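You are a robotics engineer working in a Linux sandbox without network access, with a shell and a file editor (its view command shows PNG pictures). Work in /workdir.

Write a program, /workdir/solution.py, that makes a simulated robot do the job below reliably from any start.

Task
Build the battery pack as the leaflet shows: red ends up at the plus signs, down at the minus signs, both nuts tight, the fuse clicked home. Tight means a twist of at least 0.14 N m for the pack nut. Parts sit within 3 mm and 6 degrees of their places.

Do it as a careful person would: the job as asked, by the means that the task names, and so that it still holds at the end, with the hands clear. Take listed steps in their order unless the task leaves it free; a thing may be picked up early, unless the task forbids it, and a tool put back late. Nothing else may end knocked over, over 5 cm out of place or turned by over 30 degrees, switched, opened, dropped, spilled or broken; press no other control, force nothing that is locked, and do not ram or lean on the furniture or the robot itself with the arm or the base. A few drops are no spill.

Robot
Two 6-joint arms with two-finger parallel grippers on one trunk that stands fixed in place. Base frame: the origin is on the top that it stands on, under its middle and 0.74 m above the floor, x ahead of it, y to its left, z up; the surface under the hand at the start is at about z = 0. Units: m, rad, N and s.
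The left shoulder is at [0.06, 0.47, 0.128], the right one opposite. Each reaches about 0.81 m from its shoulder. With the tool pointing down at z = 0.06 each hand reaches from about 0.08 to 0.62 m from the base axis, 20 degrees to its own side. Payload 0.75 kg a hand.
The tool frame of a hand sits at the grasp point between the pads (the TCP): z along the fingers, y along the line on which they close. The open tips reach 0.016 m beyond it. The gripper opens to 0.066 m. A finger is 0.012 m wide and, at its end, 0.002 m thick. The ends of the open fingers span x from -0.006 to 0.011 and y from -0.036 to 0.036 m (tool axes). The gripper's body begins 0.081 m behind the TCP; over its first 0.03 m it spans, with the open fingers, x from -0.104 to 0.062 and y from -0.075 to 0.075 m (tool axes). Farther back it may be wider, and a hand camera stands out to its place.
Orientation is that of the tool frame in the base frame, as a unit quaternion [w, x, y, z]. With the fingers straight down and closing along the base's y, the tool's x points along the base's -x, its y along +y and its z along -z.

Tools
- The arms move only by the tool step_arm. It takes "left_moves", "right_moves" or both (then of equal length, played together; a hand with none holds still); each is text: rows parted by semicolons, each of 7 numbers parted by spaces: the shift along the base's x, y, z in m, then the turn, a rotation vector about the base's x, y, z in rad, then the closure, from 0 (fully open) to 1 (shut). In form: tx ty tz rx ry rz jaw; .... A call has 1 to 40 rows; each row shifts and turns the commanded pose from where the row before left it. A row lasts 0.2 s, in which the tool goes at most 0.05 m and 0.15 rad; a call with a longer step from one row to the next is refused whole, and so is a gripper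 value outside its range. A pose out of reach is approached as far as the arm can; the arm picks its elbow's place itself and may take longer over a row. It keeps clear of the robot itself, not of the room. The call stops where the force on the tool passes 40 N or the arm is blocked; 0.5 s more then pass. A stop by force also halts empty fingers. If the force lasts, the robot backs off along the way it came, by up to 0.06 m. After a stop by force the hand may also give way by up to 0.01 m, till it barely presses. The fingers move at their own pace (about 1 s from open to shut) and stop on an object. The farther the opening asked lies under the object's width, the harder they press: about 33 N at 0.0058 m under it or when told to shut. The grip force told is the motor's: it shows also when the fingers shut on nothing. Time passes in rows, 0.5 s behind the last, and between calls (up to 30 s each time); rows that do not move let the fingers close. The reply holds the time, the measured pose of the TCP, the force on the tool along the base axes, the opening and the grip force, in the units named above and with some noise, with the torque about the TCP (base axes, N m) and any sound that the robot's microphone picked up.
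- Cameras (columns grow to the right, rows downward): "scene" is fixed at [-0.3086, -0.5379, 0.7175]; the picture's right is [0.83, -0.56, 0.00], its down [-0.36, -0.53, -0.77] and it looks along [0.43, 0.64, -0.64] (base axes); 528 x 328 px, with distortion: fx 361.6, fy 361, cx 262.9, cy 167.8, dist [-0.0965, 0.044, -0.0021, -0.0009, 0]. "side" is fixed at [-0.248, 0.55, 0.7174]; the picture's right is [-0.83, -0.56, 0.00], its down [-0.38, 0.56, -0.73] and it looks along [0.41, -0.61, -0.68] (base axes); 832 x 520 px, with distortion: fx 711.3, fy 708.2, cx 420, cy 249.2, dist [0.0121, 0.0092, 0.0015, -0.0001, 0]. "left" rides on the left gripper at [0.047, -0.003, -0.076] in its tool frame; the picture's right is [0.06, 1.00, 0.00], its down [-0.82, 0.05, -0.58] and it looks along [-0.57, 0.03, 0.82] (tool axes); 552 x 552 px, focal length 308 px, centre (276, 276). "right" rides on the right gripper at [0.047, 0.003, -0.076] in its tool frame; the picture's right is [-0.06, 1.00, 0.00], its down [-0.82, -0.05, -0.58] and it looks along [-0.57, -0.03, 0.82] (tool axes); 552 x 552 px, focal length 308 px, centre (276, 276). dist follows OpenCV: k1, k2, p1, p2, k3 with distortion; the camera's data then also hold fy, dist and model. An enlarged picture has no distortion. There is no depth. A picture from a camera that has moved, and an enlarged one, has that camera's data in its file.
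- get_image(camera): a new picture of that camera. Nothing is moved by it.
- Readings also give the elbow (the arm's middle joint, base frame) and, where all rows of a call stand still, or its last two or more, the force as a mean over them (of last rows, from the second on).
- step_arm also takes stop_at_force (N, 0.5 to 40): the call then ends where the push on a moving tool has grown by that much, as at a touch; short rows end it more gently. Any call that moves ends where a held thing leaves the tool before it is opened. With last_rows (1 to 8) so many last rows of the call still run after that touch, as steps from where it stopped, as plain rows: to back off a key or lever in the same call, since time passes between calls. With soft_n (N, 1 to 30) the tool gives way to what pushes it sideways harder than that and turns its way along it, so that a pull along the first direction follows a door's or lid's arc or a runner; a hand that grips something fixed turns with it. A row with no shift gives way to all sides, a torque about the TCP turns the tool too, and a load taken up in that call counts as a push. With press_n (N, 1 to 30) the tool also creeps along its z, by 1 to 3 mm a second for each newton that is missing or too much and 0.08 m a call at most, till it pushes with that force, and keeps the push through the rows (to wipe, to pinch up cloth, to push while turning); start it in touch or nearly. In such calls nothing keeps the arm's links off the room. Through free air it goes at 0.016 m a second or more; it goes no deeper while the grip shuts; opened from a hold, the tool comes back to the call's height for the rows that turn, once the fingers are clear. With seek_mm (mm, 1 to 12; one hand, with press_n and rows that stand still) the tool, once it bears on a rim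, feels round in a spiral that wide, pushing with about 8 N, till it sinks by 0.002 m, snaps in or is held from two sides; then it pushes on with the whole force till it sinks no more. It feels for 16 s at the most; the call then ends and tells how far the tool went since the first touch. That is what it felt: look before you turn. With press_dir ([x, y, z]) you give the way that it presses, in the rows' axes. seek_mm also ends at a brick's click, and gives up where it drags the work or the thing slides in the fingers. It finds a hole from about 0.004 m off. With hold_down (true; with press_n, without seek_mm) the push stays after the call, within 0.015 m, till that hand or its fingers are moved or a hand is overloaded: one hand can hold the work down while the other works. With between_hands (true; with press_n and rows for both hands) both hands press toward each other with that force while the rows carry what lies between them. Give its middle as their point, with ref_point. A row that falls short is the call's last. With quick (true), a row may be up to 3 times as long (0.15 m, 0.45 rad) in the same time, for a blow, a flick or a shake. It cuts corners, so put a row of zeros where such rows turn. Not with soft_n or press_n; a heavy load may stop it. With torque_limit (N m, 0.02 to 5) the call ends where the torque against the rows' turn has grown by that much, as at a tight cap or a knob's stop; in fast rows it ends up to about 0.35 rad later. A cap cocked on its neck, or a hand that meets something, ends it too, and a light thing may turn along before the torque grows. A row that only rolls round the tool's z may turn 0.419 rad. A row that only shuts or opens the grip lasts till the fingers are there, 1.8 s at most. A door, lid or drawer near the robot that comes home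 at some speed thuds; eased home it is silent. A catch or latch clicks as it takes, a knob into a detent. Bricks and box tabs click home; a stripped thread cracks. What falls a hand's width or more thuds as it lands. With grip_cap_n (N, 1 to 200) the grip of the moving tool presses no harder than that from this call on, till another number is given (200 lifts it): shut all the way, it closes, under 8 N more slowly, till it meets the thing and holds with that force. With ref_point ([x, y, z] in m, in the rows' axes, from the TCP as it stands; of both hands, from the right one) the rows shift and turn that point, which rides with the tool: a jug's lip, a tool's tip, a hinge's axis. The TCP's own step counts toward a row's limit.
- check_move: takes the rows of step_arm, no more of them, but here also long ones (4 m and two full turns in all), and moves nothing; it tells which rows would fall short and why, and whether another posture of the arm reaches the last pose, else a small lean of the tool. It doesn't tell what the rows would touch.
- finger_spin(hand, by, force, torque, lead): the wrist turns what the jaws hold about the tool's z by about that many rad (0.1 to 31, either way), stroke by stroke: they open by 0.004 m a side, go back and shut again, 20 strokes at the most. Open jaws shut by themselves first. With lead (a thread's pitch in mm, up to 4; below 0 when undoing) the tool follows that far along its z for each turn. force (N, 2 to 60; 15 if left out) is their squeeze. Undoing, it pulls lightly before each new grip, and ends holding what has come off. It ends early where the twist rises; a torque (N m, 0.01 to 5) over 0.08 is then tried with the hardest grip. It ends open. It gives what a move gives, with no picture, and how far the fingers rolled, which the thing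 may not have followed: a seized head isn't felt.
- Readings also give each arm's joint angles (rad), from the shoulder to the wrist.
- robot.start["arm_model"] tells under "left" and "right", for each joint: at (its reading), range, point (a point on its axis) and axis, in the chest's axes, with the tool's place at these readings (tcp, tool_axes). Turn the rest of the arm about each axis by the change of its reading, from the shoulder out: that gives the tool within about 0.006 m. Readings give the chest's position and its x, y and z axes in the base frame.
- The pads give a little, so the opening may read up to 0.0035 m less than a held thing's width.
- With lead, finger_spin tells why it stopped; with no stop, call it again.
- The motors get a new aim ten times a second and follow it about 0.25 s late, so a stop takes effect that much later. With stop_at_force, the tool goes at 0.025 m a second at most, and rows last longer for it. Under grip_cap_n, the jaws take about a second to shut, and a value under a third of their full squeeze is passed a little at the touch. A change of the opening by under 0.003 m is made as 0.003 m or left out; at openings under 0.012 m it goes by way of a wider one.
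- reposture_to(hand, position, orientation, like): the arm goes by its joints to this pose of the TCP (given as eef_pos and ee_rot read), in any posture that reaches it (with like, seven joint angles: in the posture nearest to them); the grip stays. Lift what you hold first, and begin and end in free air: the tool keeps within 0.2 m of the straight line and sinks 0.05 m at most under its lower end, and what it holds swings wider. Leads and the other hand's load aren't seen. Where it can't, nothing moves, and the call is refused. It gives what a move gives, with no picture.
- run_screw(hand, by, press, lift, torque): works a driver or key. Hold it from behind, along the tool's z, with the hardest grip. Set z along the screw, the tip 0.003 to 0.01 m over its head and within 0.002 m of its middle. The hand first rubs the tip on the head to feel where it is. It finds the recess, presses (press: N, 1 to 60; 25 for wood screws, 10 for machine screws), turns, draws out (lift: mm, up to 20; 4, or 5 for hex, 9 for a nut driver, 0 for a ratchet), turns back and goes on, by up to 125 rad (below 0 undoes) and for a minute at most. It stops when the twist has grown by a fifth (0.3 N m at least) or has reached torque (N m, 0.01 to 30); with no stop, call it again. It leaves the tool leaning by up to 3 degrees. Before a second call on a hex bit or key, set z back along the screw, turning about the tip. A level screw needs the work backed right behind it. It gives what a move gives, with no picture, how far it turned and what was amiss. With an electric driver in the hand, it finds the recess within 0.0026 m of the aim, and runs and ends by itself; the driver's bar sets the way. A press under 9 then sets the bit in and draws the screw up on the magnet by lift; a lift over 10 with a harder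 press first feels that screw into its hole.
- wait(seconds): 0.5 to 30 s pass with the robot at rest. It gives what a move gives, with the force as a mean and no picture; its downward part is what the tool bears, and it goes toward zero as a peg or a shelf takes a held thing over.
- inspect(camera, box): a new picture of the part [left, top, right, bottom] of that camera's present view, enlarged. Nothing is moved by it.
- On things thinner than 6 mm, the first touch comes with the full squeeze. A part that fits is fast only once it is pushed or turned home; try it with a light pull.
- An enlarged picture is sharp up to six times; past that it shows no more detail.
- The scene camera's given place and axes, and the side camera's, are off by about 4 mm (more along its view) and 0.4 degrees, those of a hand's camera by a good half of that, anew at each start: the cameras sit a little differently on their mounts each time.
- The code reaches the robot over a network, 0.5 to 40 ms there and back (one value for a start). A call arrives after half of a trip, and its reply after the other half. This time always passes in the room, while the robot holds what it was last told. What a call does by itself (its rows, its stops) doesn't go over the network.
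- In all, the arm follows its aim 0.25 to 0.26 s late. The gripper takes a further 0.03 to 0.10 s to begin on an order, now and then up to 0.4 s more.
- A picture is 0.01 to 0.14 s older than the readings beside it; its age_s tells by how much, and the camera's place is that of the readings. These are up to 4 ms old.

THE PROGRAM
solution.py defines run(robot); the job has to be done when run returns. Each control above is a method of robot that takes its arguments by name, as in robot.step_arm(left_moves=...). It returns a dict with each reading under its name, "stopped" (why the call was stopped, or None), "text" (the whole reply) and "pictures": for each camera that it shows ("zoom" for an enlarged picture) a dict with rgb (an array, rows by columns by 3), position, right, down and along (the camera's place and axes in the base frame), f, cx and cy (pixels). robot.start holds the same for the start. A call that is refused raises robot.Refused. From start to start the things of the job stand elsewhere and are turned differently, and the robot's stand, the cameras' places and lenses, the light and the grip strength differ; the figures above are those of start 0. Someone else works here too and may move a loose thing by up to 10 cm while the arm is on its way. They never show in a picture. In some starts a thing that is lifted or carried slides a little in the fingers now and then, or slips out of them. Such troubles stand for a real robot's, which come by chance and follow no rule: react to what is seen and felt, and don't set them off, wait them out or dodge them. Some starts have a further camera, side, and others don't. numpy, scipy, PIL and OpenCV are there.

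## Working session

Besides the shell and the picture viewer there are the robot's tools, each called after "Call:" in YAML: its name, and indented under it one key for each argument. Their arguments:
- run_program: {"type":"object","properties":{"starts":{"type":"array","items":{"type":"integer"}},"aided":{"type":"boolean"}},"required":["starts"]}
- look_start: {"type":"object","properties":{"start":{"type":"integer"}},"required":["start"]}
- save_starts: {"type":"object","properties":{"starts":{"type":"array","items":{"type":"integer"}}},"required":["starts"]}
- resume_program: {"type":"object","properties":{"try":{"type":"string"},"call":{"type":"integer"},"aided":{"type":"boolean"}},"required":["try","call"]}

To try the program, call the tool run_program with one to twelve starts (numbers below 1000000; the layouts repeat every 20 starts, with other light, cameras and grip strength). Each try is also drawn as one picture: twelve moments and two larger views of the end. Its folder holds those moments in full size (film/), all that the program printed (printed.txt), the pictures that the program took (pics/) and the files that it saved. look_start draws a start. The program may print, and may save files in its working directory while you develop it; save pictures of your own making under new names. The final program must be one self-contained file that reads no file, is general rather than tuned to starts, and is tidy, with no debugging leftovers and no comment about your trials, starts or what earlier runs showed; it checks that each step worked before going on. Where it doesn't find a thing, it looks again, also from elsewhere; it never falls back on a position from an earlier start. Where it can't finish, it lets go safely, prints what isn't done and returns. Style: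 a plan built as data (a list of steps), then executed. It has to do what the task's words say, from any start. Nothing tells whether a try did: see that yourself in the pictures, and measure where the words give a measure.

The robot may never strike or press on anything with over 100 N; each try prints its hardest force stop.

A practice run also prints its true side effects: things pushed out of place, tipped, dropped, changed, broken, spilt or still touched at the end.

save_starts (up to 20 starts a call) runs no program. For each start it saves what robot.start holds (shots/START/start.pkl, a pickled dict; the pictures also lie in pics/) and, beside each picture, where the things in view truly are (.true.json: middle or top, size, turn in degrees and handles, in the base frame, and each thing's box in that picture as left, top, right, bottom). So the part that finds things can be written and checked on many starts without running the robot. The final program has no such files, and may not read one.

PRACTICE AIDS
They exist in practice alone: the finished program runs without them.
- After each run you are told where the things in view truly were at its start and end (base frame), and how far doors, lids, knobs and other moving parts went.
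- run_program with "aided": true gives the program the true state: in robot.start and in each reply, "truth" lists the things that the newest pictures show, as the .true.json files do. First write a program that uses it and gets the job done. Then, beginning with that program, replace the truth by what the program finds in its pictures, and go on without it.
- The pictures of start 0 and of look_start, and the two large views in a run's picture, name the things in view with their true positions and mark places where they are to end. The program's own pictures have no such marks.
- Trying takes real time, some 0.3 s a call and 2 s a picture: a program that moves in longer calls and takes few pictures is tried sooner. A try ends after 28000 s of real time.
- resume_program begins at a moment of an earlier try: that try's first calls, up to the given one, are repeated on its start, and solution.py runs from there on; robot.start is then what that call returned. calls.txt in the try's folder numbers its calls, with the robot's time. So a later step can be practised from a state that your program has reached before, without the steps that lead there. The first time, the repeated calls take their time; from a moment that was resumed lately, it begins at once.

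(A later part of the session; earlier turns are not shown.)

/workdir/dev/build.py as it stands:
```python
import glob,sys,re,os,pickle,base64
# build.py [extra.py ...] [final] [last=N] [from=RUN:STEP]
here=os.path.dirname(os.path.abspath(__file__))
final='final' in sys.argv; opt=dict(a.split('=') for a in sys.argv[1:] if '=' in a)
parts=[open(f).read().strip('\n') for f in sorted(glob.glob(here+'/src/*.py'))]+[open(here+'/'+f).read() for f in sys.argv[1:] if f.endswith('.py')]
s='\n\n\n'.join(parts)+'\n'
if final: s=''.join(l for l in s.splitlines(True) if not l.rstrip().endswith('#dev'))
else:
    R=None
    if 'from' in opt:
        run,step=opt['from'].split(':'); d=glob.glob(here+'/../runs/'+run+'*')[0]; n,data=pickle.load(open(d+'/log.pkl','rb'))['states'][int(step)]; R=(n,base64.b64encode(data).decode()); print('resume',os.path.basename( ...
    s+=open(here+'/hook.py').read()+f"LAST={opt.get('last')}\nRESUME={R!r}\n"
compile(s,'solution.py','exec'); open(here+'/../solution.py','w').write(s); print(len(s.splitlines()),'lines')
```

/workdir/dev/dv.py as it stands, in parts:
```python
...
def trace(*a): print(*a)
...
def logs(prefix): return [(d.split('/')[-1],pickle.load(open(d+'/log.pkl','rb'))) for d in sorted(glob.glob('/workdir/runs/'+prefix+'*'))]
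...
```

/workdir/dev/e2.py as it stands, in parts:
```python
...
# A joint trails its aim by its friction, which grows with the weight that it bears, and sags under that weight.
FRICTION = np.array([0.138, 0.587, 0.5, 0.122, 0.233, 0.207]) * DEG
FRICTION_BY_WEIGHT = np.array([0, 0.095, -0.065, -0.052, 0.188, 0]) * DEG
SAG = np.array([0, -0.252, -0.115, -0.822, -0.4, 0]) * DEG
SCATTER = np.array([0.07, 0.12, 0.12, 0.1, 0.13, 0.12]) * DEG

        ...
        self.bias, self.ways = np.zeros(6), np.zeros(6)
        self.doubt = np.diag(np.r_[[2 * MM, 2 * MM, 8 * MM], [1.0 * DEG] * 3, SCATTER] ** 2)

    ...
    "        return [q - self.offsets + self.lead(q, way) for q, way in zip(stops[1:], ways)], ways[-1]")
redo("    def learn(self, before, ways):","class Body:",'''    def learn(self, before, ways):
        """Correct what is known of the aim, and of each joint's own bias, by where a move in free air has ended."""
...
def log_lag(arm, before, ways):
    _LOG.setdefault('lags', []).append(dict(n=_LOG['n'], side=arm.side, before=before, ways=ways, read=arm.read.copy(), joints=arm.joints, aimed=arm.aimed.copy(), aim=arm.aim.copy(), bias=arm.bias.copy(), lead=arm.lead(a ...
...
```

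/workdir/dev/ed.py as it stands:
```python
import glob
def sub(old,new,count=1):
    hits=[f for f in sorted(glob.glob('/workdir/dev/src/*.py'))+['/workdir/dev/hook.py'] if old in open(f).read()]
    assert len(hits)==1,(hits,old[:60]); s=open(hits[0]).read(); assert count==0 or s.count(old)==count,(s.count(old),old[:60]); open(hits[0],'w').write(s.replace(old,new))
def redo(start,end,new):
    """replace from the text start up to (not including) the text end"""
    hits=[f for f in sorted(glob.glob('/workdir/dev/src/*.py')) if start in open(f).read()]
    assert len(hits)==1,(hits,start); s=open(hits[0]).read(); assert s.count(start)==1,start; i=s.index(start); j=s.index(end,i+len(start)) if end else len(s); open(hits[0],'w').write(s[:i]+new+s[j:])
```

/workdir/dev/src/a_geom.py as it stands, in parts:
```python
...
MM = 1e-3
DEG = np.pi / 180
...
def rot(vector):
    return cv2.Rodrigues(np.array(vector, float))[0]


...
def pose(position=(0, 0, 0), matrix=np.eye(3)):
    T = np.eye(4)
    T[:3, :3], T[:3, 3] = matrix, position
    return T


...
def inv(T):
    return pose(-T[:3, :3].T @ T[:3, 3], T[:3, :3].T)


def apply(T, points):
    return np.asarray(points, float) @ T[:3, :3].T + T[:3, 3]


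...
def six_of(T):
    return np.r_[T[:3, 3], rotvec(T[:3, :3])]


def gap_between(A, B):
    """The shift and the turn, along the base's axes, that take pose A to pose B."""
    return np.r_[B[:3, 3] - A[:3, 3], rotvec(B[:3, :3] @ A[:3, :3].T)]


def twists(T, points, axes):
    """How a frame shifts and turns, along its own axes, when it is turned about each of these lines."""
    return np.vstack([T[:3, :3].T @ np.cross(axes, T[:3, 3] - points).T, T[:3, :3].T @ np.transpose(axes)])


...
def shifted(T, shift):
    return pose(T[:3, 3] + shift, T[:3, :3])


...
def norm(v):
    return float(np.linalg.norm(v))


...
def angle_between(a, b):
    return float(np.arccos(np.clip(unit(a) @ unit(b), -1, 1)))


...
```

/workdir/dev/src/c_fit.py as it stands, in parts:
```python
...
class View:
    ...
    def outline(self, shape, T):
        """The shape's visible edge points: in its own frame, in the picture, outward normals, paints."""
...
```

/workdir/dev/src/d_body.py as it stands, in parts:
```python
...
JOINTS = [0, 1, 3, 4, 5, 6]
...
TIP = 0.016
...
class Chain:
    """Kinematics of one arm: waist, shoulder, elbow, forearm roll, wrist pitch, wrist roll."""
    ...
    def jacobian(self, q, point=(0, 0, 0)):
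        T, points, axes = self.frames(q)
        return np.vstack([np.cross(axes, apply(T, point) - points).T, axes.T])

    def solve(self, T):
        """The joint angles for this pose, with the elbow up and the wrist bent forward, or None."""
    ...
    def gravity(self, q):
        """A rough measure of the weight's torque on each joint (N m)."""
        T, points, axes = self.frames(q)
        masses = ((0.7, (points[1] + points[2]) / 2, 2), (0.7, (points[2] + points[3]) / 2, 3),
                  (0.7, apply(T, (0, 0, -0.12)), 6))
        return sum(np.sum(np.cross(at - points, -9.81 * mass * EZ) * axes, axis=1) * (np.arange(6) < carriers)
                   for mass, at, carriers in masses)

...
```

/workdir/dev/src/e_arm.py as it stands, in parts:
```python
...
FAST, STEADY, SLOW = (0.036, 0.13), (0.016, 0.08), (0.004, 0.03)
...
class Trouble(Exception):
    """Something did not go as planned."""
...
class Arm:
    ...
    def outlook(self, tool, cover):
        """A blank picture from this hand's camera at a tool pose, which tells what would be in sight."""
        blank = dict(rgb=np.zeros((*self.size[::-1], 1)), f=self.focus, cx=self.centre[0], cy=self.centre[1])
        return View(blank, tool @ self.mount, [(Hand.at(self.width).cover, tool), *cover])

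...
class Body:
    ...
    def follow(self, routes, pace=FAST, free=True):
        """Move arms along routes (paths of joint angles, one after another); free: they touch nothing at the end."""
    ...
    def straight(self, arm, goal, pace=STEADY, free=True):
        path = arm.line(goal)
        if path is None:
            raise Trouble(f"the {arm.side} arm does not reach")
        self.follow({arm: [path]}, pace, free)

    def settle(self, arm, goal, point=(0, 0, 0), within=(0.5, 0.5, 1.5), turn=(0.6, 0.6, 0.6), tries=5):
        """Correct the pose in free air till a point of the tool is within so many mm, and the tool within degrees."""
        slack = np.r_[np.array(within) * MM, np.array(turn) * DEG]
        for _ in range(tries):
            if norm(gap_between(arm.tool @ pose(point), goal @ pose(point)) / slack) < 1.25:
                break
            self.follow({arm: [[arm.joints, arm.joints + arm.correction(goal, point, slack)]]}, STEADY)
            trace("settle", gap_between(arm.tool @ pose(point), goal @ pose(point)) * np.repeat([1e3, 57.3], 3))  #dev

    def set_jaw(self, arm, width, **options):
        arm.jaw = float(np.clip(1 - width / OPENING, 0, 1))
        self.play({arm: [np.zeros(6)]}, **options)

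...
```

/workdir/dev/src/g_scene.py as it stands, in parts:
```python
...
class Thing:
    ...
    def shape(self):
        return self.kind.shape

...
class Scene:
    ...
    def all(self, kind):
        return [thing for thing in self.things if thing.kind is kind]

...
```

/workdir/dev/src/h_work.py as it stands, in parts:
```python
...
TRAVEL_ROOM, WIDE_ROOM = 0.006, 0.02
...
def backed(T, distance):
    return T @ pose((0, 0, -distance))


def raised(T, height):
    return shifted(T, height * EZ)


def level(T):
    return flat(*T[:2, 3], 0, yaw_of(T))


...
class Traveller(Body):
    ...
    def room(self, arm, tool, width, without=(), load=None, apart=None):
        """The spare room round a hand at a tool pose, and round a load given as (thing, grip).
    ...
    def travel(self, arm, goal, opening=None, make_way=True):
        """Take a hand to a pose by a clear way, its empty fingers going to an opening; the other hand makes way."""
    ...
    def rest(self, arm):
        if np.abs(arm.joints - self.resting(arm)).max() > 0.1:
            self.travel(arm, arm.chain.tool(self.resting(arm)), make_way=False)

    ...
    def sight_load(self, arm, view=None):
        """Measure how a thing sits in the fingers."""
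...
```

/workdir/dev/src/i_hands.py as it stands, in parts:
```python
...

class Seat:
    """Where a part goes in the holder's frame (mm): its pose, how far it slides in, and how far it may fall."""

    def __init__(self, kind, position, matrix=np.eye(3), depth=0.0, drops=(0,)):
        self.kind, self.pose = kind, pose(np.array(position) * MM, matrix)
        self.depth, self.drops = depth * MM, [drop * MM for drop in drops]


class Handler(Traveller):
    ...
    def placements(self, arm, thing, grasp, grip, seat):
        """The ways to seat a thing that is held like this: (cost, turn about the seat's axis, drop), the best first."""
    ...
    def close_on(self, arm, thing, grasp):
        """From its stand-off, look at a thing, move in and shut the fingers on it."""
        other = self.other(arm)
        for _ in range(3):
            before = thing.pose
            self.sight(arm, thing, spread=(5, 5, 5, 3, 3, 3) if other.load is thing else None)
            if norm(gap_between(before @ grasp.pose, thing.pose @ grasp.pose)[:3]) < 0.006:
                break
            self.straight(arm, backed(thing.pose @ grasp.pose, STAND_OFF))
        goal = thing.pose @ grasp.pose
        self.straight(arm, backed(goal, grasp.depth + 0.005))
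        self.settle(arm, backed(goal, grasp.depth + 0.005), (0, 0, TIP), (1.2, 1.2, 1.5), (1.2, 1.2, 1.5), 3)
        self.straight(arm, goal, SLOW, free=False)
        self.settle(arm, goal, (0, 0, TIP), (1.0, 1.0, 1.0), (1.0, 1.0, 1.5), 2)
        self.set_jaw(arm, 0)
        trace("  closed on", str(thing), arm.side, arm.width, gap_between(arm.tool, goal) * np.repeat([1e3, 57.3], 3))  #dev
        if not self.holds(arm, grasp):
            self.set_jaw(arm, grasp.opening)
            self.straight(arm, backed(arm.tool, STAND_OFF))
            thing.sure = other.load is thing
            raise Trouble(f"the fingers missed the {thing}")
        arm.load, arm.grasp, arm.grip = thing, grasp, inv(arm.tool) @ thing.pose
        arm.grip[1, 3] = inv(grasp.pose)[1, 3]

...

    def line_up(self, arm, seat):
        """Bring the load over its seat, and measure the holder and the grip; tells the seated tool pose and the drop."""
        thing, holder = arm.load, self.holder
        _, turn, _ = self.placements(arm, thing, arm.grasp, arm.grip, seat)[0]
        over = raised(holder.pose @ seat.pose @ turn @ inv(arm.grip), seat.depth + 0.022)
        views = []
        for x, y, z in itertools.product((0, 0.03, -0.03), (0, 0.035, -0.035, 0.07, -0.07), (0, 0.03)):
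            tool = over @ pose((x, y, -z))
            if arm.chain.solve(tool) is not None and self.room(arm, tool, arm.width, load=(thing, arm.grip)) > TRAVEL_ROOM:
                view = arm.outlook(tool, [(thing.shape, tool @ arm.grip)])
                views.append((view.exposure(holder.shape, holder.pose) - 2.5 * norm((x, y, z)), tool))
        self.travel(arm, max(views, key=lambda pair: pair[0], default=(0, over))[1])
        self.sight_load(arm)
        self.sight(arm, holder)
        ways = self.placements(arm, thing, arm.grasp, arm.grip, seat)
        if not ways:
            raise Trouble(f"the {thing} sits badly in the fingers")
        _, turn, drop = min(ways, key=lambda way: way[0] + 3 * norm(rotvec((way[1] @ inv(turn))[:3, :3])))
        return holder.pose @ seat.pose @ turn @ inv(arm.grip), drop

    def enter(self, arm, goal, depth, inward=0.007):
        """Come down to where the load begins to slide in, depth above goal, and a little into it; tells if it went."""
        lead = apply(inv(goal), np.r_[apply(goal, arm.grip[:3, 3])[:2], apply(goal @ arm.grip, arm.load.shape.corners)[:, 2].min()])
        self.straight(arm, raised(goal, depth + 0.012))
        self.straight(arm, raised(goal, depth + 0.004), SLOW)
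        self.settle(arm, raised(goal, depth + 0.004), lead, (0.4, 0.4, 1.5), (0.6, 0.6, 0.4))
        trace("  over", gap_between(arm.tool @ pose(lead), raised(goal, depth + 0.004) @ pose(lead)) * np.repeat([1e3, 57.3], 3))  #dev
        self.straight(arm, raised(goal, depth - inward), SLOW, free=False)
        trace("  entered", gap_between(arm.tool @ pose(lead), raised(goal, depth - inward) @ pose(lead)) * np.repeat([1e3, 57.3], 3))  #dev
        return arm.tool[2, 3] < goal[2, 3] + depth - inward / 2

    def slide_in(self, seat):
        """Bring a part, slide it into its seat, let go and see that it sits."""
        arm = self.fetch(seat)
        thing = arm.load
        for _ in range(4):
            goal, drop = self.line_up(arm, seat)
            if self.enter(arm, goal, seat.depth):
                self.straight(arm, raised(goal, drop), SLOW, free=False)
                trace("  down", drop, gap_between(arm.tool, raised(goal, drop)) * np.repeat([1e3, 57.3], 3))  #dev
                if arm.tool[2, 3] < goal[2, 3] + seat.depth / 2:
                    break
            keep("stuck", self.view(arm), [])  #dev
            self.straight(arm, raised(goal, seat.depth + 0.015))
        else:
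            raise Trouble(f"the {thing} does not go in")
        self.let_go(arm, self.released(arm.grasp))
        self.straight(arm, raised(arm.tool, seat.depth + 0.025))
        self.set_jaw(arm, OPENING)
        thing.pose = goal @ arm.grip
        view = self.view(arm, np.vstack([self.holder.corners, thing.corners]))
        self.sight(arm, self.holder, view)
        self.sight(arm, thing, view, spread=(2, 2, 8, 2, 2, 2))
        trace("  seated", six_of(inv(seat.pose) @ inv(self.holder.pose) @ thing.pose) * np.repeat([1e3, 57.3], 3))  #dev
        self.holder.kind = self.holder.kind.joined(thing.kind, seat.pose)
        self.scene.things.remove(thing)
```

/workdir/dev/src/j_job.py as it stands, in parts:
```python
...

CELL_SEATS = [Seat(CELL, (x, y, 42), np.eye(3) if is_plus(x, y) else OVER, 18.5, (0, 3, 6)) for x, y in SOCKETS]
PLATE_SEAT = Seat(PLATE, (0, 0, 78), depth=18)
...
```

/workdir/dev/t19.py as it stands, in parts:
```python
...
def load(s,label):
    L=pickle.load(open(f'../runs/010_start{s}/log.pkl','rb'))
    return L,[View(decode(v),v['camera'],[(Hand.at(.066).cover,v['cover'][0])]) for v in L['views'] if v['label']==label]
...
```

```bash
cd /workdir/dev; head -64 ../runs/013_start0/trace.txt | cut -c1-170; cat > t32.py <<'EOF'
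exec(open('dv.py').read())
import collections
R=collections.defaultdict(list)
for d in sorted(glob.glob('/workdir/runs/'+sys.argv[1]+'*')):
    for l in open(d+'/trace.txt'):
        m=re.match(r'\[.*?\] +(travel \w+|across|down|step \S+) \[(.*?)\]',l)
        if m: R[m[1]].append(np.array(m[2].split(),float))
for k,v in R.items(): v=np.array(v); print(k,len(v),'rms',np.sqrt((v**2).mean(0)),'max lat',np.hypot(v[:,0],v[:,1]).max().round(2))
EOF
python t32.py 013
```

```text
[  2     7] travel left [ 2.31  0.67 -5.31  0.3   1.03  0.23]
[  3     9]  across [-0.9  -1.33 -0.1  -0.23 -0.14 -0.2 ]
[  4    10]  down [-1.23 -0.25 -1.51  0.42  0.02 -0.13]
[  5    11]   step 0.01 [0.9  0.44 2.39 0.28 0.01 0.16] [ 0.14  0.    1.05  0.   -0.9   0.  ] [ 0.13  0.01  0.44 -0.03 -0.48 -0.02]
[  6    12]   step 0.007 [-0.41 -0.6   0.31 -0.03  0.43 -0.13] [ 0.    0.    0.06 -0.26  0.    0.15] [ 0.03  0.    0.11 -0.24 -0.01  0.16]
[  7    13]   step 0.004 [ 0.01  0.91 -0.3   0.37  0.34 -0.04] [ 0.07  0.    0.42  0.   -0.52  0.  ] [-0.06 -0.01 -0.03  0.21 -0.21 -0.07]
[  8    14]   step 0.002 [ 0.42  0.45 -1.72  0.26  0.26  0.04] [ 0.    0.    0.53 -0.07 -0.28  0.  ] [ 0.01 -0.02 -0.3   0.11  0.2  -0.07]
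[  9    16]   step 0 [ 0.03  0.48 -1.82  0.3   0.28  0.02] [ 0.    0.    0.71 -0.14 -0.61  0.  ] [-0.04 -0.02 -0.32  0.13  0.18 -0.01]
[ 10    17]   step -0.003 [ 0.25 -0.59  0.97  0.03  0.21  0.01] [ 0.    0.    0.92 -0.04 -0.78  0.  ] [-0.01 -0.01  0.2   0.03 -0.05 -0.  ]
[ 11    20] travel left [ 0.68 -1.37  0.11 -0.26 -0.08  0.17]
[ 12    21]  across [ 0.52 -1.31  0.4  -0.09  0.08 -0.23]
[ 13    23]  down [-0.71  1.13 -2.71  0.37  0.17  0.23]
[ 14    24]   step 0.01 [ 0.3   0.48 -0.32  0.05 -0.13 -0.11] [ 0.    0.    1.28  0.07 -0.79  0.24] [ 0.    0.01 -0.07  0.1  -0.03  0.12]
[ 15    25]   step 0.007 [-0.22 -0.53  0.01 -0.07 -0.34 -0.15] [-0.05  0.    0.63  0.   -0.52 -0.16] [-0.13 -0.03  0.05  0.16  0.05  0.03]
[ 16    26]   step 0.004 [ 0.14  0.13 -1.19  0.06 -0.41  0.06] [ 0.    0.    0.48  0.08 -0.55 -0.15] [ 0.01  0.01 -0.24  0.03  0.21 -0.05]
[ 17    27]   step 0.002 [ 0.14 -0.04 -0.91 -0.02 -0.41  0.06] [ 0.    0.    0.7   0.   -0.66  0.  ] [ 0.01  0.01 -0.2  -0.03  0.21  0.  ]
[ 18    28]   step 0 [ 0.15  0.33 -1.49  0.06 -0.39  0.15] [ 0.    0.    0.56  0.   -0.56  0.  ] [ 0.02 -0.01 -0.27  0.    0.2  -0.07]
[ 19    30]   step -0.003 [ 0.18 -0.18 -0.19 -0.02 -0.47  0.23] [-0.03  0.    0.86  0.   -0.78  0.  ] [-0.01 -0.03  0.01  0.05  0.04 -0.13]
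[ 21    37] travel left [ 0.99 -1.25 -1.8   0.06  0.18  0.29]
[ 22    39]  across [-0.31  0.64 -1.29  0.21  0.06  0.17]
[ 23    40]  down [ 0.06  0.74 -1.19  0.22  0.04 -0.23]
[ 24    41]   step 0.01 [ 0.2   0.76 -1.18  0.11  0.05  0.02] [ 0.    0.    0.99  0.   -0.67 -0.23] [ 0.03 -0.   -0.22 -0.03  0.01  0.  ]
[ 25    43]   step 0.007 [ 0.06  0.38 -1.42  0.01 -0.02  0.15] [ 0.    0.    0.8  -0.1  -0.54  0.  ] [-0.04 -0.03 -0.22  0.14  0.09 -0.17]
[ 26    44]   step 0.004 [ 0.19 -0.35  1.58 -0.25 -0.09  0.15] [ 0.    0.    0.75  0.   -0.59  0.15] [-0.01 -0.    0.31  0.   -0.19 -0.15]
[ 27    45]   step 0.002 [ 0.09  0.13 -0.22 -0.15 -0.04 -0.  ] [ 0.    0.    0.17  0.   -0.27  0.15] [ 0.01  0.01 -0.06 -0.02  0.03  0.01]
[ 28    46]   step 0 [ 0.31 -0.34 -0.31 -0.29 -0.09  0.  ] [ 0.    0.    0.42  0.   -0.38  0.  ] [ 0.01 -0.01 -0.05  0.01  0.15  0.  ]
[ 29    47]   step -0.003 [-0.35 -0.38  1.01 -0.31  0.09 -0.05] [ 0.    0.    0.63 -0.06 -0.71  0.  ] [ 0.   -0.03  0.24 -0.12 -0.16  0.05]
[ 30    52] travel left [ 0.86 -1.17 -0.53 -0.09 -0.34  0.12]
[ 31    53]  across [-0.07 -0.5   1.01 -0.06  0.13  0.08]
[ 32    55]  down [-1.06  1.48 -3.7   0.27  0.01 -0.03]
[ 33    56]   step 0.01 [-0.52  0.3   1.3   0.05 -0.08 -0.03] [ 0.   -0.36  2.06  0.11 -1.42  0.  ] [ 0.    0.08  0.12 -0.1  -0.24  0.  ]
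[ 34    57]   step 0.007 [-0.04  0.53  1.08  0.06 -0.15 -0.01] [ 0.    0.    0.33  0.09 -0.2   0.  ] [ 0.02 -0.01  0.22 -0.01 -0.32  0.01]
[ 35    58]   step 0.004 [-0.04  0.43 -1.33  0.04 -0.16 -0.01] [ 0.    0.    0.27  0.   -0.14  0.  ] [-0.    0.   -0.25 -0.    0.15 -0.  ]
[ 36    59]   step 0.002 [ 0.11 -0.15  0.38 -0.13 -0.2  -0.01] [ 0.    0.    0.73  0.   -0.6   0.  ] [ 0.    0.01  0.06 -0.01 -0.02 -0.  ]
[ 37    60]   step 0 [ 0.22 -0.68  0.18 -0.22 -0.23 -0.02] [ 0.    0.    0.31  0.   -0.34  0.  ] [-0.01 -0.04  0.11 -0.    0.06 -0.  ]
[ 38    62]   step -0.003 [-0.    0.15 -1.2  -0.03 -0.19 -0.02] [ 0.    0.    0.54  0.   -0.69  0.  ] [-0.01 -0.   -0.22  0.02  0.18 -0.  ]
[ 40    68] travel left [-0.27 -1.51  0.37 -0.11 -0.06 -0.24]
[ 41    70]  across [-0.09 -0.19 -0.02 -0.15 -0.06 -0.15]
[ 42    71]  down [-0.19  1.1  -1.8   0.44  0.06  0.1 ]
[ 43    72]   step 0.01 [ 0.38  0.5   0.21  0.28 -0.    0.12] [ 0.    0.    1.11  0.   -0.76  0.  ] [ 0.04 -0.05  0.11  0.01 -0.23  0.01]
[ 44    74]   step 0.007 [-1.2   0.12 -0.21  0.14  0.31  0.09] [ 0.    0.    0.53 -0.14 -0.44  0.  ] [-0.04  0.06 -0.14 -0.2   0.01 -0.01]
[ 45    75]   step 0.004 [-0.35  0.42 -1.9   0.18  0.27  0.15] [ 0.13  0.    0.52  0.   -0.39  0.23] [-0.04 -0.02 -0.33  0.05  0.2  -0.2 ]
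[ 46    76]   step 0.002 [ 0.27 -0.05  0.23  0.15  0.2  -0.18] [ 0.    0.    0.84  0.   -0.72  0.16] [ 0.03 -0.06  0.15  0.06 -0.14  0.21]
[ 47    77]   step 0 [0.26 0.16 1.77 0.22 0.21 0.1 ] [ 0.    0.    0.34 -0.06 -0.39 -0.18] [ 0.    0.02  0.3   0.07 -0.35 -0.1 ]
[ 48    78]   step -0.003 [ 0.45 -0.04  0.38  0.23  0.21  0.1 ] [ 0.    0.    0.23 -0.07 -0.23  0.  ] [ 0.01 -0.04  0.14  0.08 -0.11  0.  ]
[ 49    82] travel left [ 0.26 -0.76 -0.18  0.09 -0.18 -0.1 ]
[ 50    84]  across [ 0.29 -0.92  0.32 -0.03  0.17 -0.19]
[ 51    86]  down [-0.29  1.11 -1.    0.35  0.06  0.16]
[ 52    87]   step 0.01 [-0.71  0.12  0.78  0.02  0.11 -0.27] [-0.03  0.    0.95  0.   -0.59  0.12] [ 0.03  0.01  0.14 -0.18 -0.24  0.3 ]
[ 53    88]   step 0.007 [-0.36  0.06  0.81 -0.3  -0.17  0.14] [ 0.    0.2   0.1   0.14  0.   -0.27] [-0.02  0.16 -0.1  -0.02  0.05 -0.16]
[ 54    89]   step 0.004 [ 0.68  0.59 -1.89 -0.19 -0.41  0.14] [ 0.    0.    0.32  0.07 -0.28  0.14] [ 0.    0.02 -0.39  0.2   0.34 -0.13]
[ 55    90]   step 0.002 [-0.7   0.21 -3.48 -0.11 -0.34  0.03] [-0.1   0.    0.84  0.   -0.78  0.  ] [-0.05 -0.05 -0.58 -0.04  0.47 -0.04]
[ 56    91]   step 0 [-0.22 -0.39  0.41 -0.25 -0.43  0.04] [ 0.    0.    1.05  0.12 -0.93  0.  ] [ 0.01  0.    0.08 -0.09 -0.02 -0.01]
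[ 57    92]   step -0.003 [-0.39  0.17  0.7  -0.16 -0.37  0.05] [ 0.    0.    0.49  0.08 -0.57  0.  ] [ 0.02  0.04  0.08 -0.1  -0.15  0.01]
[ 59   101] travel left [ 0.43 -0.35 -0.41  0.11  0.19 -0.32]
[ 60   103]  across [-0.95  0.95 -0.9   0.23  0.08 -0.07]
[ 61   104]  down [-0.08  0.16 -0.5   0.23  0.06 -0.02]
[ 62   106]   step 0.01 [ 0.14  0.53 -2.59  0.25  0.09  0.  ] [ 0.    0.    0.86  0.   -0.7   0.  ] [ 0.05 -0.01 -0.48 -0.03  0.29  0.02]
[ 63   107]   step 0.007 [ 0.36  0.37 -0.59  0.14  0.02  0.01] [ 0.    0.    1.07  0.   -0.83  0.  ] [ 0.   -0.02 -0.08  0.04 -0.01  0.  ]
[ 64   108]   step 0.004 [-0.06 -0.09  3.61 -0.06  0.11  0.01] [ 0.    0.    0.59 -0.12 -0.47  0.  ] [ 0.   -0.01  0.7  -0.03 -0.65 -0.  ]
[ 65   109]   step 0.002 [ 0.45 -1.   -0.71 -0.13  0.05  0.01] [ 0.   -0.12  0.    0.    0.    0.  ] [ 0.01 -0.05 -0.06  0.04  0.31  0.  ]
[ 66   110]   step 0 [ 0.59 -0.07 -1.09  0.08  0.22  0.07] [ 0.    0.    0.52  0.   -0.77  0.  ] [ 0.09 -0.03 -0.15 -0.1   0.2   0.03]
[ 67   111]   step -0.003 [ 0.39  0.3  -3.39  0.2   0.22  0.06] [ 0.    0.    0.78 -0.14 -0.8   0.07] [-0.02 -0.01 -0.63  0.17  0.55 -0.07]
[ 69   119] travel right [ 1.76  1.92 -0.11  0.55 -0.29 -0.12]
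travel left 14 rms [1.25 1.05 2.99 0.16 0.47 0.19] max lat 2.53
across 27 rms [0.55 0.85 0.95 0.18 0.14 0.14] max lat 1.74
down 27 rms [0.73 0.86 1.55 0.27 0.13 0.14] max lat 2.05
step 0.01 27 rms [0.69 0.66 1.53 0.26 0.16 0.15] max lat 1.9
step 0.007 27 rms [0.43 0.52 0.93 0.25 0.23 0.13] max lat 1.42
step 0.004 27 rms [0.42 0.42 1.43 0.26 0.26 0.13] max lat 1.56
step 0.002 27 rms [0.41 0.47 1.16 0.29 0.28 0.08] max lat 1.1
step 0 27 rms [0.27 0.41 1.18 0.28 0.31 0.09] max lat 0.77
step -0.003 27 rms [0.3  0.43 1.19 0.25 0.32 0.12] max lat 1.02
travel right 13 rms [0.84 1.05 1.63 0.26 0.26 0.17] max lat 2.6
```

```bash
cd /workdir/dev; cat > t33.py <<'EOF'
exec(open('dv.py').read())
name,L=logs('013_start0')[0]
for i in range(59,68):
    c=L['calls'][i-1]; r=c['reply']; g=[l for l in L['lags'] if l['n']==i]
    rows=np.array([x.split() for x in c['args']['left_moves'].split(';')],float)
    g=g[0]; ch=Chain('left')
    print(i,len(rows),'sum',rows.sum(0)[:3]*1e3,rows.sum(0)[3:6]/DEG,'pos',np.array(r['left_eef_pos'])*1e3,'F',r['left_force'])
    print('     ways',g['ways'],'lag',(g['aimed']-g['read'])/DEG,'bias',g['bias']/DEG,'raw',np.array(r['left_joint angles'])[JOINTS]/DEG)
    if i in(63,64,67): print(c['args']['left_moves'])
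print(L['calls'][63]['reply']['text'])
EOF
python t33.py
```

```text
59 18 sum [ 102.  -117.4  -92.5] [ 74.09  -7.8  -58.51] pos [249.5 -15.2 210.4] F [-3.6, 6.4, -1.4]
     ways [-1.  1. -1.  1.  1. -1.] lag [-0.11 -0.13 -1.18 -0.07  0.69 -0.1 ] bias [ 0. -0.  0. -0.  0.  0.] raw [ 68.7   38.1   35.92  -0.17 105.88 -77.41]
60 6 sum [-44.5   9.9   7.3] [-2.19 -0.38 -0.27] pos [209.3  -8.1 200.9] F [5.0, -15.3, 5.2]
     ways [ 1. -1.  1.  1. -1.  1.] lag [ 0.21 -2.86  0.19  0.03 -0.1   0.26] bias [ 0.    0.06 -0.07 -0.04  0.07  0.02] raw [ 72.71  30.42  51.11   0.    98.2  -73.68]
61 4 sum [  0.1  -0.2 -16.3] [ 0.11 -0.08 -0.23] pos [208.4  -7.3 184.5] F [5.7, -15.0, 3.6]
     ways [ 1. -1.  1.  0. -1.  0.] lag [ 0.18 -2.66 -0.16 -0.09  0.12  0.02] bias [ 0.03  0.03  0.05 -0.05  0.08  0.02] raw [ 72.71  29.62  55.58   0.    94.48 -73.68]
62 3 sum [  1.6  -1.3 -15. ] [1.18 0.4  0.15] pos [208.2  -7.6 182.6] F [-0.3, -1.6, -0.2]
     ways [ 0.  0.  1.  0. -1.  0.] lag [-0.01 -1.5   0.42 -0.03 -0.34  0.01] bias [ 0.03  0.12 -0.   -0.05  0.17  0.02] raw [ 72.82  29.62  55.98   0.    94.08 -73.63]
63 3 sum [-0.4  0.1 -4.3] [ 0.13  0.02 -0.03] pos [208.   -7.5 177.6] F [1.6, -8.8, 4.2]
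     ways [ 0.  0.  1.  0. -1.  0.] lag [ 0.03 -1.49  0.28 -0.09 -0.2   0.02] bias [ 0.03  0.12  0.23 -0.04  0.03  0.02] raw [ 72.82  29.62  57.01   0.    93.28 -73.63]
-0.0003 -0.0000 -0.0025 0.0010 -0.0001 -0.0005 0.0000;-0.0001 0.0001 -0.0018 0.0013 0.0004 -0.0000 0.0000;0.0000 0.0000 0.0000 0.0000 0.0000 0.0000 0.0000
64 3 sum [ 0.7  0.2 -2.6] [ 0.09 -0.18  0.01] pos [208.4  -7.1 170.9] F [4.1, -10.6, 3.0]
     ways [ 0.  0.  1. -1. -1.  0.] lag [ 0.03 -1.52 -0.48 -0.13  0.45  0.02] bias [ 0.03  0.11  0.25 -0.04  0.03  0.02] raw [ 72.82  29.62  58.33  -0.11  92.19 -73.63]
0.0006 0.0001 -0.0015 0.0006 -0.0027 0.0002 0.0000;0.0001 0.0001 -0.0011 0.0009 -0.0004 0.0000 0.0000;0.0000 0.0000 0.0000 0.0000 0.0000 0.0000 0.0000
65 3 sum [-0.8  1.1 11.5] [-1.38 -0.31 -0.01] pos [207.9  -6.2 172.7] F [3.1, -10.7, 1.2]
     ways [ 0. -1.  0.  0.  0.  0.] lag [ 0.02 -2.7  -0.35 -0.07  0.02  0.01] bias [ 0.02  0.09 -0.06 -0.02  0.31  0.02] raw [ 72.82  29.39  58.21  -0.11  92.48 -73.63]
66 3 sum [  0.3  -1.5 -14.2] [ 1.16  0.4  -0.01] pos [207.7  -7.1 171.1] F [3.1, -8.1, 3.1]
     ways [ 0.  0.  1.  0. -1.  0.] lag [-0.06 -1.48  0.04  0.07 -0.12 -0.01] bias [ 0.02  0.11 -0.05 -0.02  0.29  0.02] raw [ 72.88  29.39  58.61  -0.17  91.9  -73.63]
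67 3 sum [ 0.5  0.  -3.4] [ 0.05 -0.35  0.03] pos [207.9  -7.4 170.4] F [1.8, -5.0, 2.6]
     ways [ 0.  0.  1. -1. -1.  0.] lag [ 0.05 -1.52  0.59 -0.31 -0.58  0.09] bias [ 0.02  0.11  0.02 -0.02  0.19  0.01] raw [ 72.88  29.39  58.73  -0.17  91.62 -73.63]
0.0003 0.0000 -0.0020 0.0008 -0.0053 0.0001 0.0000;0.0002 0.0000 -0.0014 0.0001 -0.0008 0.0004 0.0000;0.0000 0.0000 0.0000 0.0000 0.0000 0.0000 0.0000
time: 107.8
left_eef_pos: [0.2084, -0.0071, 0.1709]
left_ee_rot: [0.0, 0.957, 0.289, 0.001]
left_force: [4.1, -10.6, 3.0]
left_torque: [0.16, 0.13, -0.02]
left_gripper_width: 0.066
left_grasp_force: 0.0
left_joint angles: [1.271, 0.517, 0.0, 1.018, -0.002, 1.609, -1.285]
left_elbow: [0.1191, 0.2789, 0.3594]
right_eef_pos: [0.1472, -0.2628, 0.2554]
right_ee_rot: [0.008, -0.344, 0.939, 0.016]
right_force: [0.5, 0.3, 0.1]
right_torque: [-0.03, -0.01, -0.02]
right_gripper_width: 0.066
right_grasp_force: 0.0
right_joint angles: [1.164, -0.461, 0.0, 1.925, 0.01, 1.644, 0.463]
right_elbow: [0.0281, -0.544, 0.4231]
left joints allow a turn about the tool's z of: [1.745, -4.189]
chest position: [-0.0, 0.0, 0.128]
chest axes: [[1.0, 0.0, 0.0], [0.0, 1.0, 0.0], [0.0, 0.0, 1.0]]
```

```bash
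cd /workdir/dev; cat > t34.py <<'EOF'
exec(open('dv.py').read())
R=[]
for name,L in logs('013'):
  for side in('left','right'):
    ch=Chain(side); G={l['n']:l for l in L['lags'] if l['side']==side}; last=max(G); A=G[last]['aim'].copy(); aims={}
    for i in range(last,0,-1):   # run the rows backwards from the final estimate
        aims[i]=A.copy(); t=L['calls'][i-1]['args'].get(side+'_moves')
        for row in (np.array([x.split() for x in t.split(';')],float)[::-1] if t else []): A=pose(A[:3,3]-row[:3],rot(-row[3:6])@A[:3,:3])
    for n,g in G.items():
        q=ch.solve(aims[n])
        if q is None: continue
        res=q-g['read']-(g['lead']-g['bias']); moved=g['ways']*(g['read']-g['before'])
        R.append((name,side,n,res/DEG,moved/DEG,ch.jacobian(q),g['ways'],L['calls'][n-1]['reply']['time'],ch.gravity(g['joints'])))
pickle.dump(R,open('r34.pkl','wb'))
big=[r for r in R if np.all(r[4][[0,1,2,4]]>1)]
X=np.array([r[3] for r in big]); print(len(big),'joint sd',X.std(0),'mean along way',np.mean([r[3]*r[6] for r in big],0)); print(np.corrcoef(X.T))
st=[r for r in R if r[4][2]>.1 and r[4][4]>.1 and r[4][2]<2.5]
X=np.array([r[3] for r in st]); print(len(st),'small sd',X.std(0),'mean along way',np.mean([r[3]*r[6] for r in st],0)); print(np.corrcoef(X[:,[2,4]].T))
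for r in st[:40]: print(r[1],r[2],r[7],r[3][[2,4]],r[4][[2,4]])
EOF
python t34.py
```

```text
59 joint sd [0.11 0.19 0.27 0.2  0.21 0.24] mean along way [ 0.01  0.07  0.13 -0.03 -0.01 -0.02]
[[ 1.    0.27 -0.2  -0.47  0.12  0.54]
 [ 0.27  1.   -0.81 -0.25  0.35  0.2 ]
 [-0.2  -0.81  1.    0.12 -0.6  -0.08]
 [-0.47 -0.25  0.12  1.    0.02 -0.71]
 [ 0.12  0.35 -0.6   0.02  1.    0.09]
 [ 0.54  0.2  -0.08 -0.71  0.09  1.  ]]
139 small sd [0.06 0.1  0.25 0.1  0.22 0.12] mean along way [ 0.   -0.    0.1   0.01 -0.06 -0.01]
[[ 1.   -0.85]
 [-0.85  1.  ]]
left 5 11.1 [-0.17  0.35] [1.5  1.38]
left 7 13.4 [-0.01  0.36] [0.38 0.72]
left 9 15.7 [ 0.42 -0.01] [0.39 0.42]
left 10 16.8 [0.05 0.13] [1.12 0.83]
left 14 23.8 [0.07 0.18] [1.21 0.81]
left 15 25.0 [-0.03  0.13] [0.69 0.47]
left 16 26.1 [ 0.23 -0.06] [0.24 0.34]
left 17 27.2 [ 0.3  -0.15] [0.51 0.45]
left 18 28.4 [ 0.46 -0.24] [0.29 0.36]
left 19 29.5 [ 0.27 -0.14] [0.87 0.74]
left 24 41.4 [0.37 0.06] [0.77 0.66]
left 25 42.6 [ 0.48 -0.03] [0.58 0.44]
left 26 43.7 [0.04 0.22] [1.06 0.78]
left 27 44.8 [0.27 0.08] [0.12 0.24]
left 28 46.0 [ 0.27 -0.06] [0.38 0.22]
left 29 47.1 [-0.    0.19] [0.87 0.87]
left 32 54.7 [ 0.94 -0.52] [2.15 2.44]
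left 33 55.8 [ 0.44 -0.07] [2.18 1.66]
left 34 57.0 [0.24 0.17] [0.54 0.53]
left 36 59.2 [ 0.39 -0.05] [0.79 0.62]
left 37 60.4 [ 0.28 -0.11] [0.42 0.28]
left 38 61.5 [ 0.54 -0.26] [0.32 0.51]
left 43 72.4 [0.02 0.18] [1.22 1.  ]
left 44 73.5 [0.19 0.08] [0.39 0.43]
left 45 74.7 [ 0.46 -0.11] [0.18 0.19]
left 46 75.8 [0.11 0.14] [0.98 0.86]
left 47 77.0 [-0.15  0.43] [0.64 0.73]
left 48 78.1 [-0.12  0.34] [0.38 0.34]
left 52 86.6 [-0.26  0.52] [1.09 0.83]
left 55 90.0 [ 0.41 -0.1 ] [0.25 0.31]
left 56 91.2 [0.06 0.12] [1.12 0.96]
left 57 92.3 [0.03 0.25] [0.57 0.72]
left 62 105.5 [ 0.44 -0.08] [0.38 0.4 ]
left 63 106.6 [0.34 0.04] [0.99 0.84]
left 64 107.8 [-0.42  0.68] [1.29 1.12]
left 66 110.1 [0.04 0.15] [0.37 0.58]
left 67 111.2 [ 0.64 -0.34] [0.15 0.25]
right 72 123.5 [-0.4   0.36] [1.6  1.23]
right 74 125.8 [ 0.12 -0.  ] [0.12 0.22]
right 75 127.0 [ 0.21 -0.13] [0.54 0.37]
```

```bash
cd /workdir/dev; cat > t35.py <<'EOF'
exec(open('dv.py').read())
from scipy.optimize import minimize
R=pickle.load(open('r34.pkl','rb')); keys=sorted({r[:2] for r in R}); D=[]
for r in R:
    u=r[4]>0.1
    if u.sum()<2: continue
    M=np.linalg.inv(r[5])*np.repeat([MM,DEG],3)/DEG; A=np.zeros((6,24+6*len(keys))); k=keys.index(r[:2]); A[:,24+6*k:30+6*k]=M
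    for j in range(6): A[j,4*j:4*j+4]=r[6][j],r[6][j]*abs(r[8][j]),r[8][j],r[6][j]*min(r[4][j],5)/5
    D.append((A[u],r[3][u],M[u],u))
def nll(p,show=False):
    s=np.exp(p); H=1e-2*np.eye(D[0][0].shape[1]); g=0; Ws=[]; ld=0
    for A,y,M,u in D:
        C=M@np.diag(s[:6]**2)@M.T+np.diag(s[6:][u]**2); W=np.linalg.inv(C); Ws.append(W); H=H+A.T@W@A; g=g+A.T@W@y; ld+=np.linalg.slogdet(C)[1]
    k=np.linalg.solve(H,g)
    if show: print('cart',s[:6],'joint',s[6:]); print(k[:24].reshape(6,4).round(3)); print(np.sqrt(np.diag(np.linalg.inv(H)))[:24].reshape(6,4).round(3)); print(k[24:].reshape(-1,6))
    return ld+sum((y-A@k)@W@(y-A@k) for (A,y,M,u),W in zip(D,Ws))
o=minimize(nll,np.log([1,1,1,.1,.1,.1]+[.06]*6),method='L-BFGS-B',bounds=[(-5,1)]*12,options=dict(maxiter=40)); nll(o.x,True)
EOF
python t35.py
```

```text
cart [0.43 0.43 0.59 0.11 0.09 0.11] joint [0.05 0.06 0.01 0.07 0.05 0.06]
[[-0.07  0.    0.    0.1 ]
 [ 0.1  -0.03  0.01  0.08]
 [-0.45  0.16 -0.02  0.03]
 [-0.05 11.43 10.44 -0.  ]
 [-0.09 16.71 16.67  0.02]
 [-0.07 -0.   -0.    0.06]]
[[ 0.02 10.   10.    0.02]
 [ 0.06  0.01  0.01  0.03]
 [ 0.36  0.12  0.02  0.03]
 [ 0.01  5.86  5.73  0.04]
 [ 0.02  3.03  3.03  0.03]
 [ 0.02 10.   10.    0.03]]
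[[ 0.14  0.73 -0.51  0.13  0.09  0.01]
 [-0.4   0.04  0.1  -0.    0.02  0.02]
 [ 0.17  0.24 -0.26  0.05  0.05  0.01]
 [-0.58 -0.17 -0.94 -0.12  0.07  0.01]]
```

```bash
cd /workdir/dev; cat > e3.py <<'EOF'
from ed import *
sub("FRICTION = np.array([0.138, 0.587, 0.5, 0.122, 0.233, 0.207]) * DEG","FRICTION = np.array([0.11, 0.6, 0.58, 0.09, 0.21, 0.17]) * DEG")
sub("SCATTER = np.array([0.07, 0.12, 0.12, 0.1, 0.13, 0.12]) * DEG","JOINT_SCATTER, AIM_SCATTER = np.full(6, 0.07 * DEG), np.r_[np.array([0.5, 0.5, 1.0]) * MM, [0.1 * DEG] * 3]")
sub("[1.0 * DEG] * 3, SCATTER] ** 2)","[1.0 * DEG] * 3, JOINT_SCATTER] ** 2)")
redo("    def learn(self, before, ways):","class Body:",'''    def scatter(self):
        """The covariance of where the joints come to rest."""
        slopes = np.linalg.inv(self.chain.jacobian(self.aimed)) * AIM_SCATTER
        return slopes @ slopes.T + np.diag(JOINT_SCATTER ** 2)

    def learn(self, before, ways):
        """Correct what is known of the aim, and of each joint's own bias, by where a move in free air has ended."""
        fading, used = np.exp(-norm(self.read - before) / 0.4 - 0.05), ways * (self.read - before) > 0.04 * DEG
        keeps, fresh = np.r_[np.ones(6), [fading] * 6], np.r_[np.zeros(6), (1 - fading ** 2) * JOINT_SCATTER ** 2]
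        self.bias, self.doubt = fading * self.bias, np.outer(keeps, keeps) * self.doubt + np.diag(fresh)
        to_base = np.block([[np.eye(3), np.zeros((3, 3))], [np.zeros((3, 3)), self.aim[:3, :3]]])
        slopes = np.hstack([np.linalg.solve(self.chain.jacobian(self.aimed), to_base), -np.eye(6)])[used]
        gain = self.doubt @ slopes.T @ np.linalg.inv(slopes @ self.doubt @ slopes.T + self.scatter()[np.ix_(used, used)])
        step = gain @ (self.read + self.lead(self.joints, ways) - self.aimed)[used]
        log_lag(self, before, ways)  #dev
        self.doubt -= gain @ slopes @ self.doubt
        self.aim = pose(self.aim[:3, 3] + step[:3], self.aim[:3, :3] @ rot(step[3:6]))
        self.bias += step[6:]

    def correction(self, goal, point, slack):
        """The step that brings a point of the tool to its place, with few joints moving and fewer turning round."""
        error = gap_between(self.tool @ pose(point), goal @ pose(point)) / slack
        slopes, scatter = self.chain.jacobian(self.joints, point) / slack[:, None], self.scatter()
        best = (np.inf, None)
        for used in map(np.array, itertools.product((0.0, 1.0), repeat=6)):
            some = slopes * used
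            step = np.linalg.solve(some.T @ some + 25 * np.eye(6), some.T @ error)
            turning = np.diag((step * self.ways <= 0) * (0.15 * FRICTION) ** 2)
            cost = np.sum((error - some @ step) ** 2) + 0.6 * np.trace(some @ (scatter + turning) @ some.T)
            best = min(best, (cost, step), key=lambda pair: pair[0])
        return best[1]


''')
redo("    def settle(self, arm, goal,","    def set_jaw(",'''    def steer(self, arm, goal, point, slack, free=True):
        """One short step toward a pose; tells the shift and turn that a point of the tool then still lacks."""
        self.follow({arm: [[arm.joints, arm.joints + arm.correction(goal, point, slack)]]}, STEADY, free)
        error = gap_between(arm.tool @ pose(point), goal @ pose(point))
        trace("     steer", error * np.repeat([1e3, 57.3], 3))  #dev
        return error

    def settle(self, arm, goal, point, slack, tries):
        """Correct the pose in free air till a point of the tool is at its place, within slack."""
        error = gap_between(arm.tool @ pose(point), goal @ pose(point))
        for _ in range(tries):
            if norm(error / slack) < 1.25:
                break
            error = self.steer(arm, goal, point, slack)
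            if norm(error[:3]) > 0.007:
                raise Trouble(f"the {arm.side} hand is held up")

''')
sub('''def twists(T, points, axes):''','''def within(shifts, turns):
    """A tolerance, given in mm and degrees."""
    return np.r_[np.array(shifts) * MM, np.array(turns) * DEG]


def twists(T, points, axes):''')
redo("        self.straight(arm, backed(goal, grasp.depth + 0.005))\n","        self.set_jaw(arm, 0)\n",'''        tips, slack = (0, 0, TIP), within((1, 1, 1.2), (1, 1, 1.5))
        self.straight(arm, backed(goal, grasp.depth + 0.006))
        self.settle(arm, backed(goal, grasp.depth + 0.005), tips, 1.3 * slack, 3)
        self.straight(arm, backed(goal, 0.002), SLOW, free=False)
        for _ in range(3):
            if norm(self.steer(arm, goal, tips, slack, free=False) / slack) < 1.6:
                break
''')
redo("    def line_up(self, arm, seat):","        self.sight_load(arm)\n",'''    def line_up(self, arm, seat):
        """From above its seat, measure the holder and the grip; tells the seated tool pose and the drop."""
        thing, holder = arm.load, self.holder
        _, turn, _ = self.placements(arm, thing, arm.grasp, arm.grip, seat)[0]
        over, views = self.clear_over(arm, holder.pose @ seat.pose @ turn @ inv(arm.grip)), []
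        for x, y in itertools.product((0, 0.03, -0.03, -0.06), (0, 0.035, -0.035, 0.07, -0.07, 0.1, -0.1)):
            tool = shifted(over, level(over)[:3, :3] @ (x, y, 0))
            if arm.chain.solve(tool) is not None and self.room(arm, tool, arm.width, load=(thing, arm.grip)) > TRAVEL_ROOM:
                view = arm.outlook(tool, [(thing.shape, tool @ arm.grip)])
                views.append((np.log(len(view.outline(holder.shape, holder.pose)[0]) + 1) - 5 * norm((x, y)), tool))
        self.travel(arm, max(views, key=lambda pair: pair[0], default=(0, over))[1])
''')
sub('''    def line_up(self, arm, seat):''','''    def clear_over(self, arm, tool):
        """A tool pose raised so far that the load passes over the holder's posts."""
        return raised(tool, OVER_POSTS - apply(tool @ arm.grip, arm.load.shape.corners)[:, 2].min())

    def line_up(self, arm, seat):''')
sub("class Seat:","OVER_POSTS = 0.108\n\n\nclass Seat:")
redo("    def enter(self, arm, goal","    def slide_in(",'''    def enter(self, arm, goal, seat):
        """Come down to where the load begins to slide in, and a little into its seat; tells if it went in."""
        seated, rim = goal @ arm.grip, raised(goal, seat.depth)
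        lead = apply(inv(goal), np.r_[seated[:2, 3], apply(seated, arm.load.shape.corners)[:, 2].min()])
        slack = within((seat.aim, seat.aim, 1.5), (0.6, 0.6, 0.4 if arm.load.shape.radius > 0.05 else 1.5))
        self.straight(arm, self.clear_over(arm, goal))
        self.straight(arm, raised(rim, 0.012))
        for height in (0.008, 0.005):
            self.steer(arm, raised(rim, height), lead, slack)
        self.settle(arm, raised(rim, 0.0035), lead, slack, 8)
        trace("  over", gap_between(arm.tool @ pose(lead), raised(rim, 0.0035) @ pose(lead)) * np.repeat([1e3, 57.3], 3))  #dev
        self.steer(arm, raised(rim, -0.002), lead, slack, free=False)
        self.straight(arm, raised(pose(np.r_[arm.tool[:2, 3], rim[2, 3]], arm.tool[:3, :3]), -0.008), SLOW, free=False)
        trace("  entered", gap_between(arm.tool @ pose(lead), raised(rim, -0.008) @ pose(lead)) * np.repeat([1e3, 57.3], 3))  #dev
        return arm.tool[2, 3] < rim[2, 3] - 0.004

''')
sub("            if self.enter(arm, goal, seat.depth):","            if self.enter(arm, goal, seat):")
sub("""                if arm.tool[2, 3] < goal[2, 3] + seat.depth / 2:
                    break
""","""                self.sight_load(arm)
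                trace("  held at", six_of(inv(goal @ was) @ thing.pose) * np.repeat([1e3, 57.3], 3))  #dev
                if thing.pose[2, 3] < (goal @ was)[2, 3] + drop + 0.005 and angle_between(thing.pose[:3, 2], (goal @ was)[:3, 2]) < 5 * DEG:
                    break
""")
sub("""            goal, drop = self.line_up(arm, seat)
""","""            goal, drop = self.line_up(arm, seat)
            was = arm.grip
""")
sub("            self.straight(arm, raised(goal, seat.depth + 0.015))","            self.straight(arm, self.clear_over(arm, arm.tool))")
sub("        thing.pose = goal @ arm.grip\n","        thing.pose = goal @ was\n")
sub("depth=0.0, drops=(0,)):","depth=0.0, drops=(0,), aim=0.4):")
sub("self.kind, self.pose = kind, pose(np.array(position) * MM, matrix)","self.kind, self.pose, self.aim = kind, pose(np.array(position) * MM, matrix), aim")
sub("18.5, (0, 3, 6))","18.5, (0, 3, 6), 0.6)")
EOF
python e3.py; python build.py last=11
```

```text
1769 lines
```

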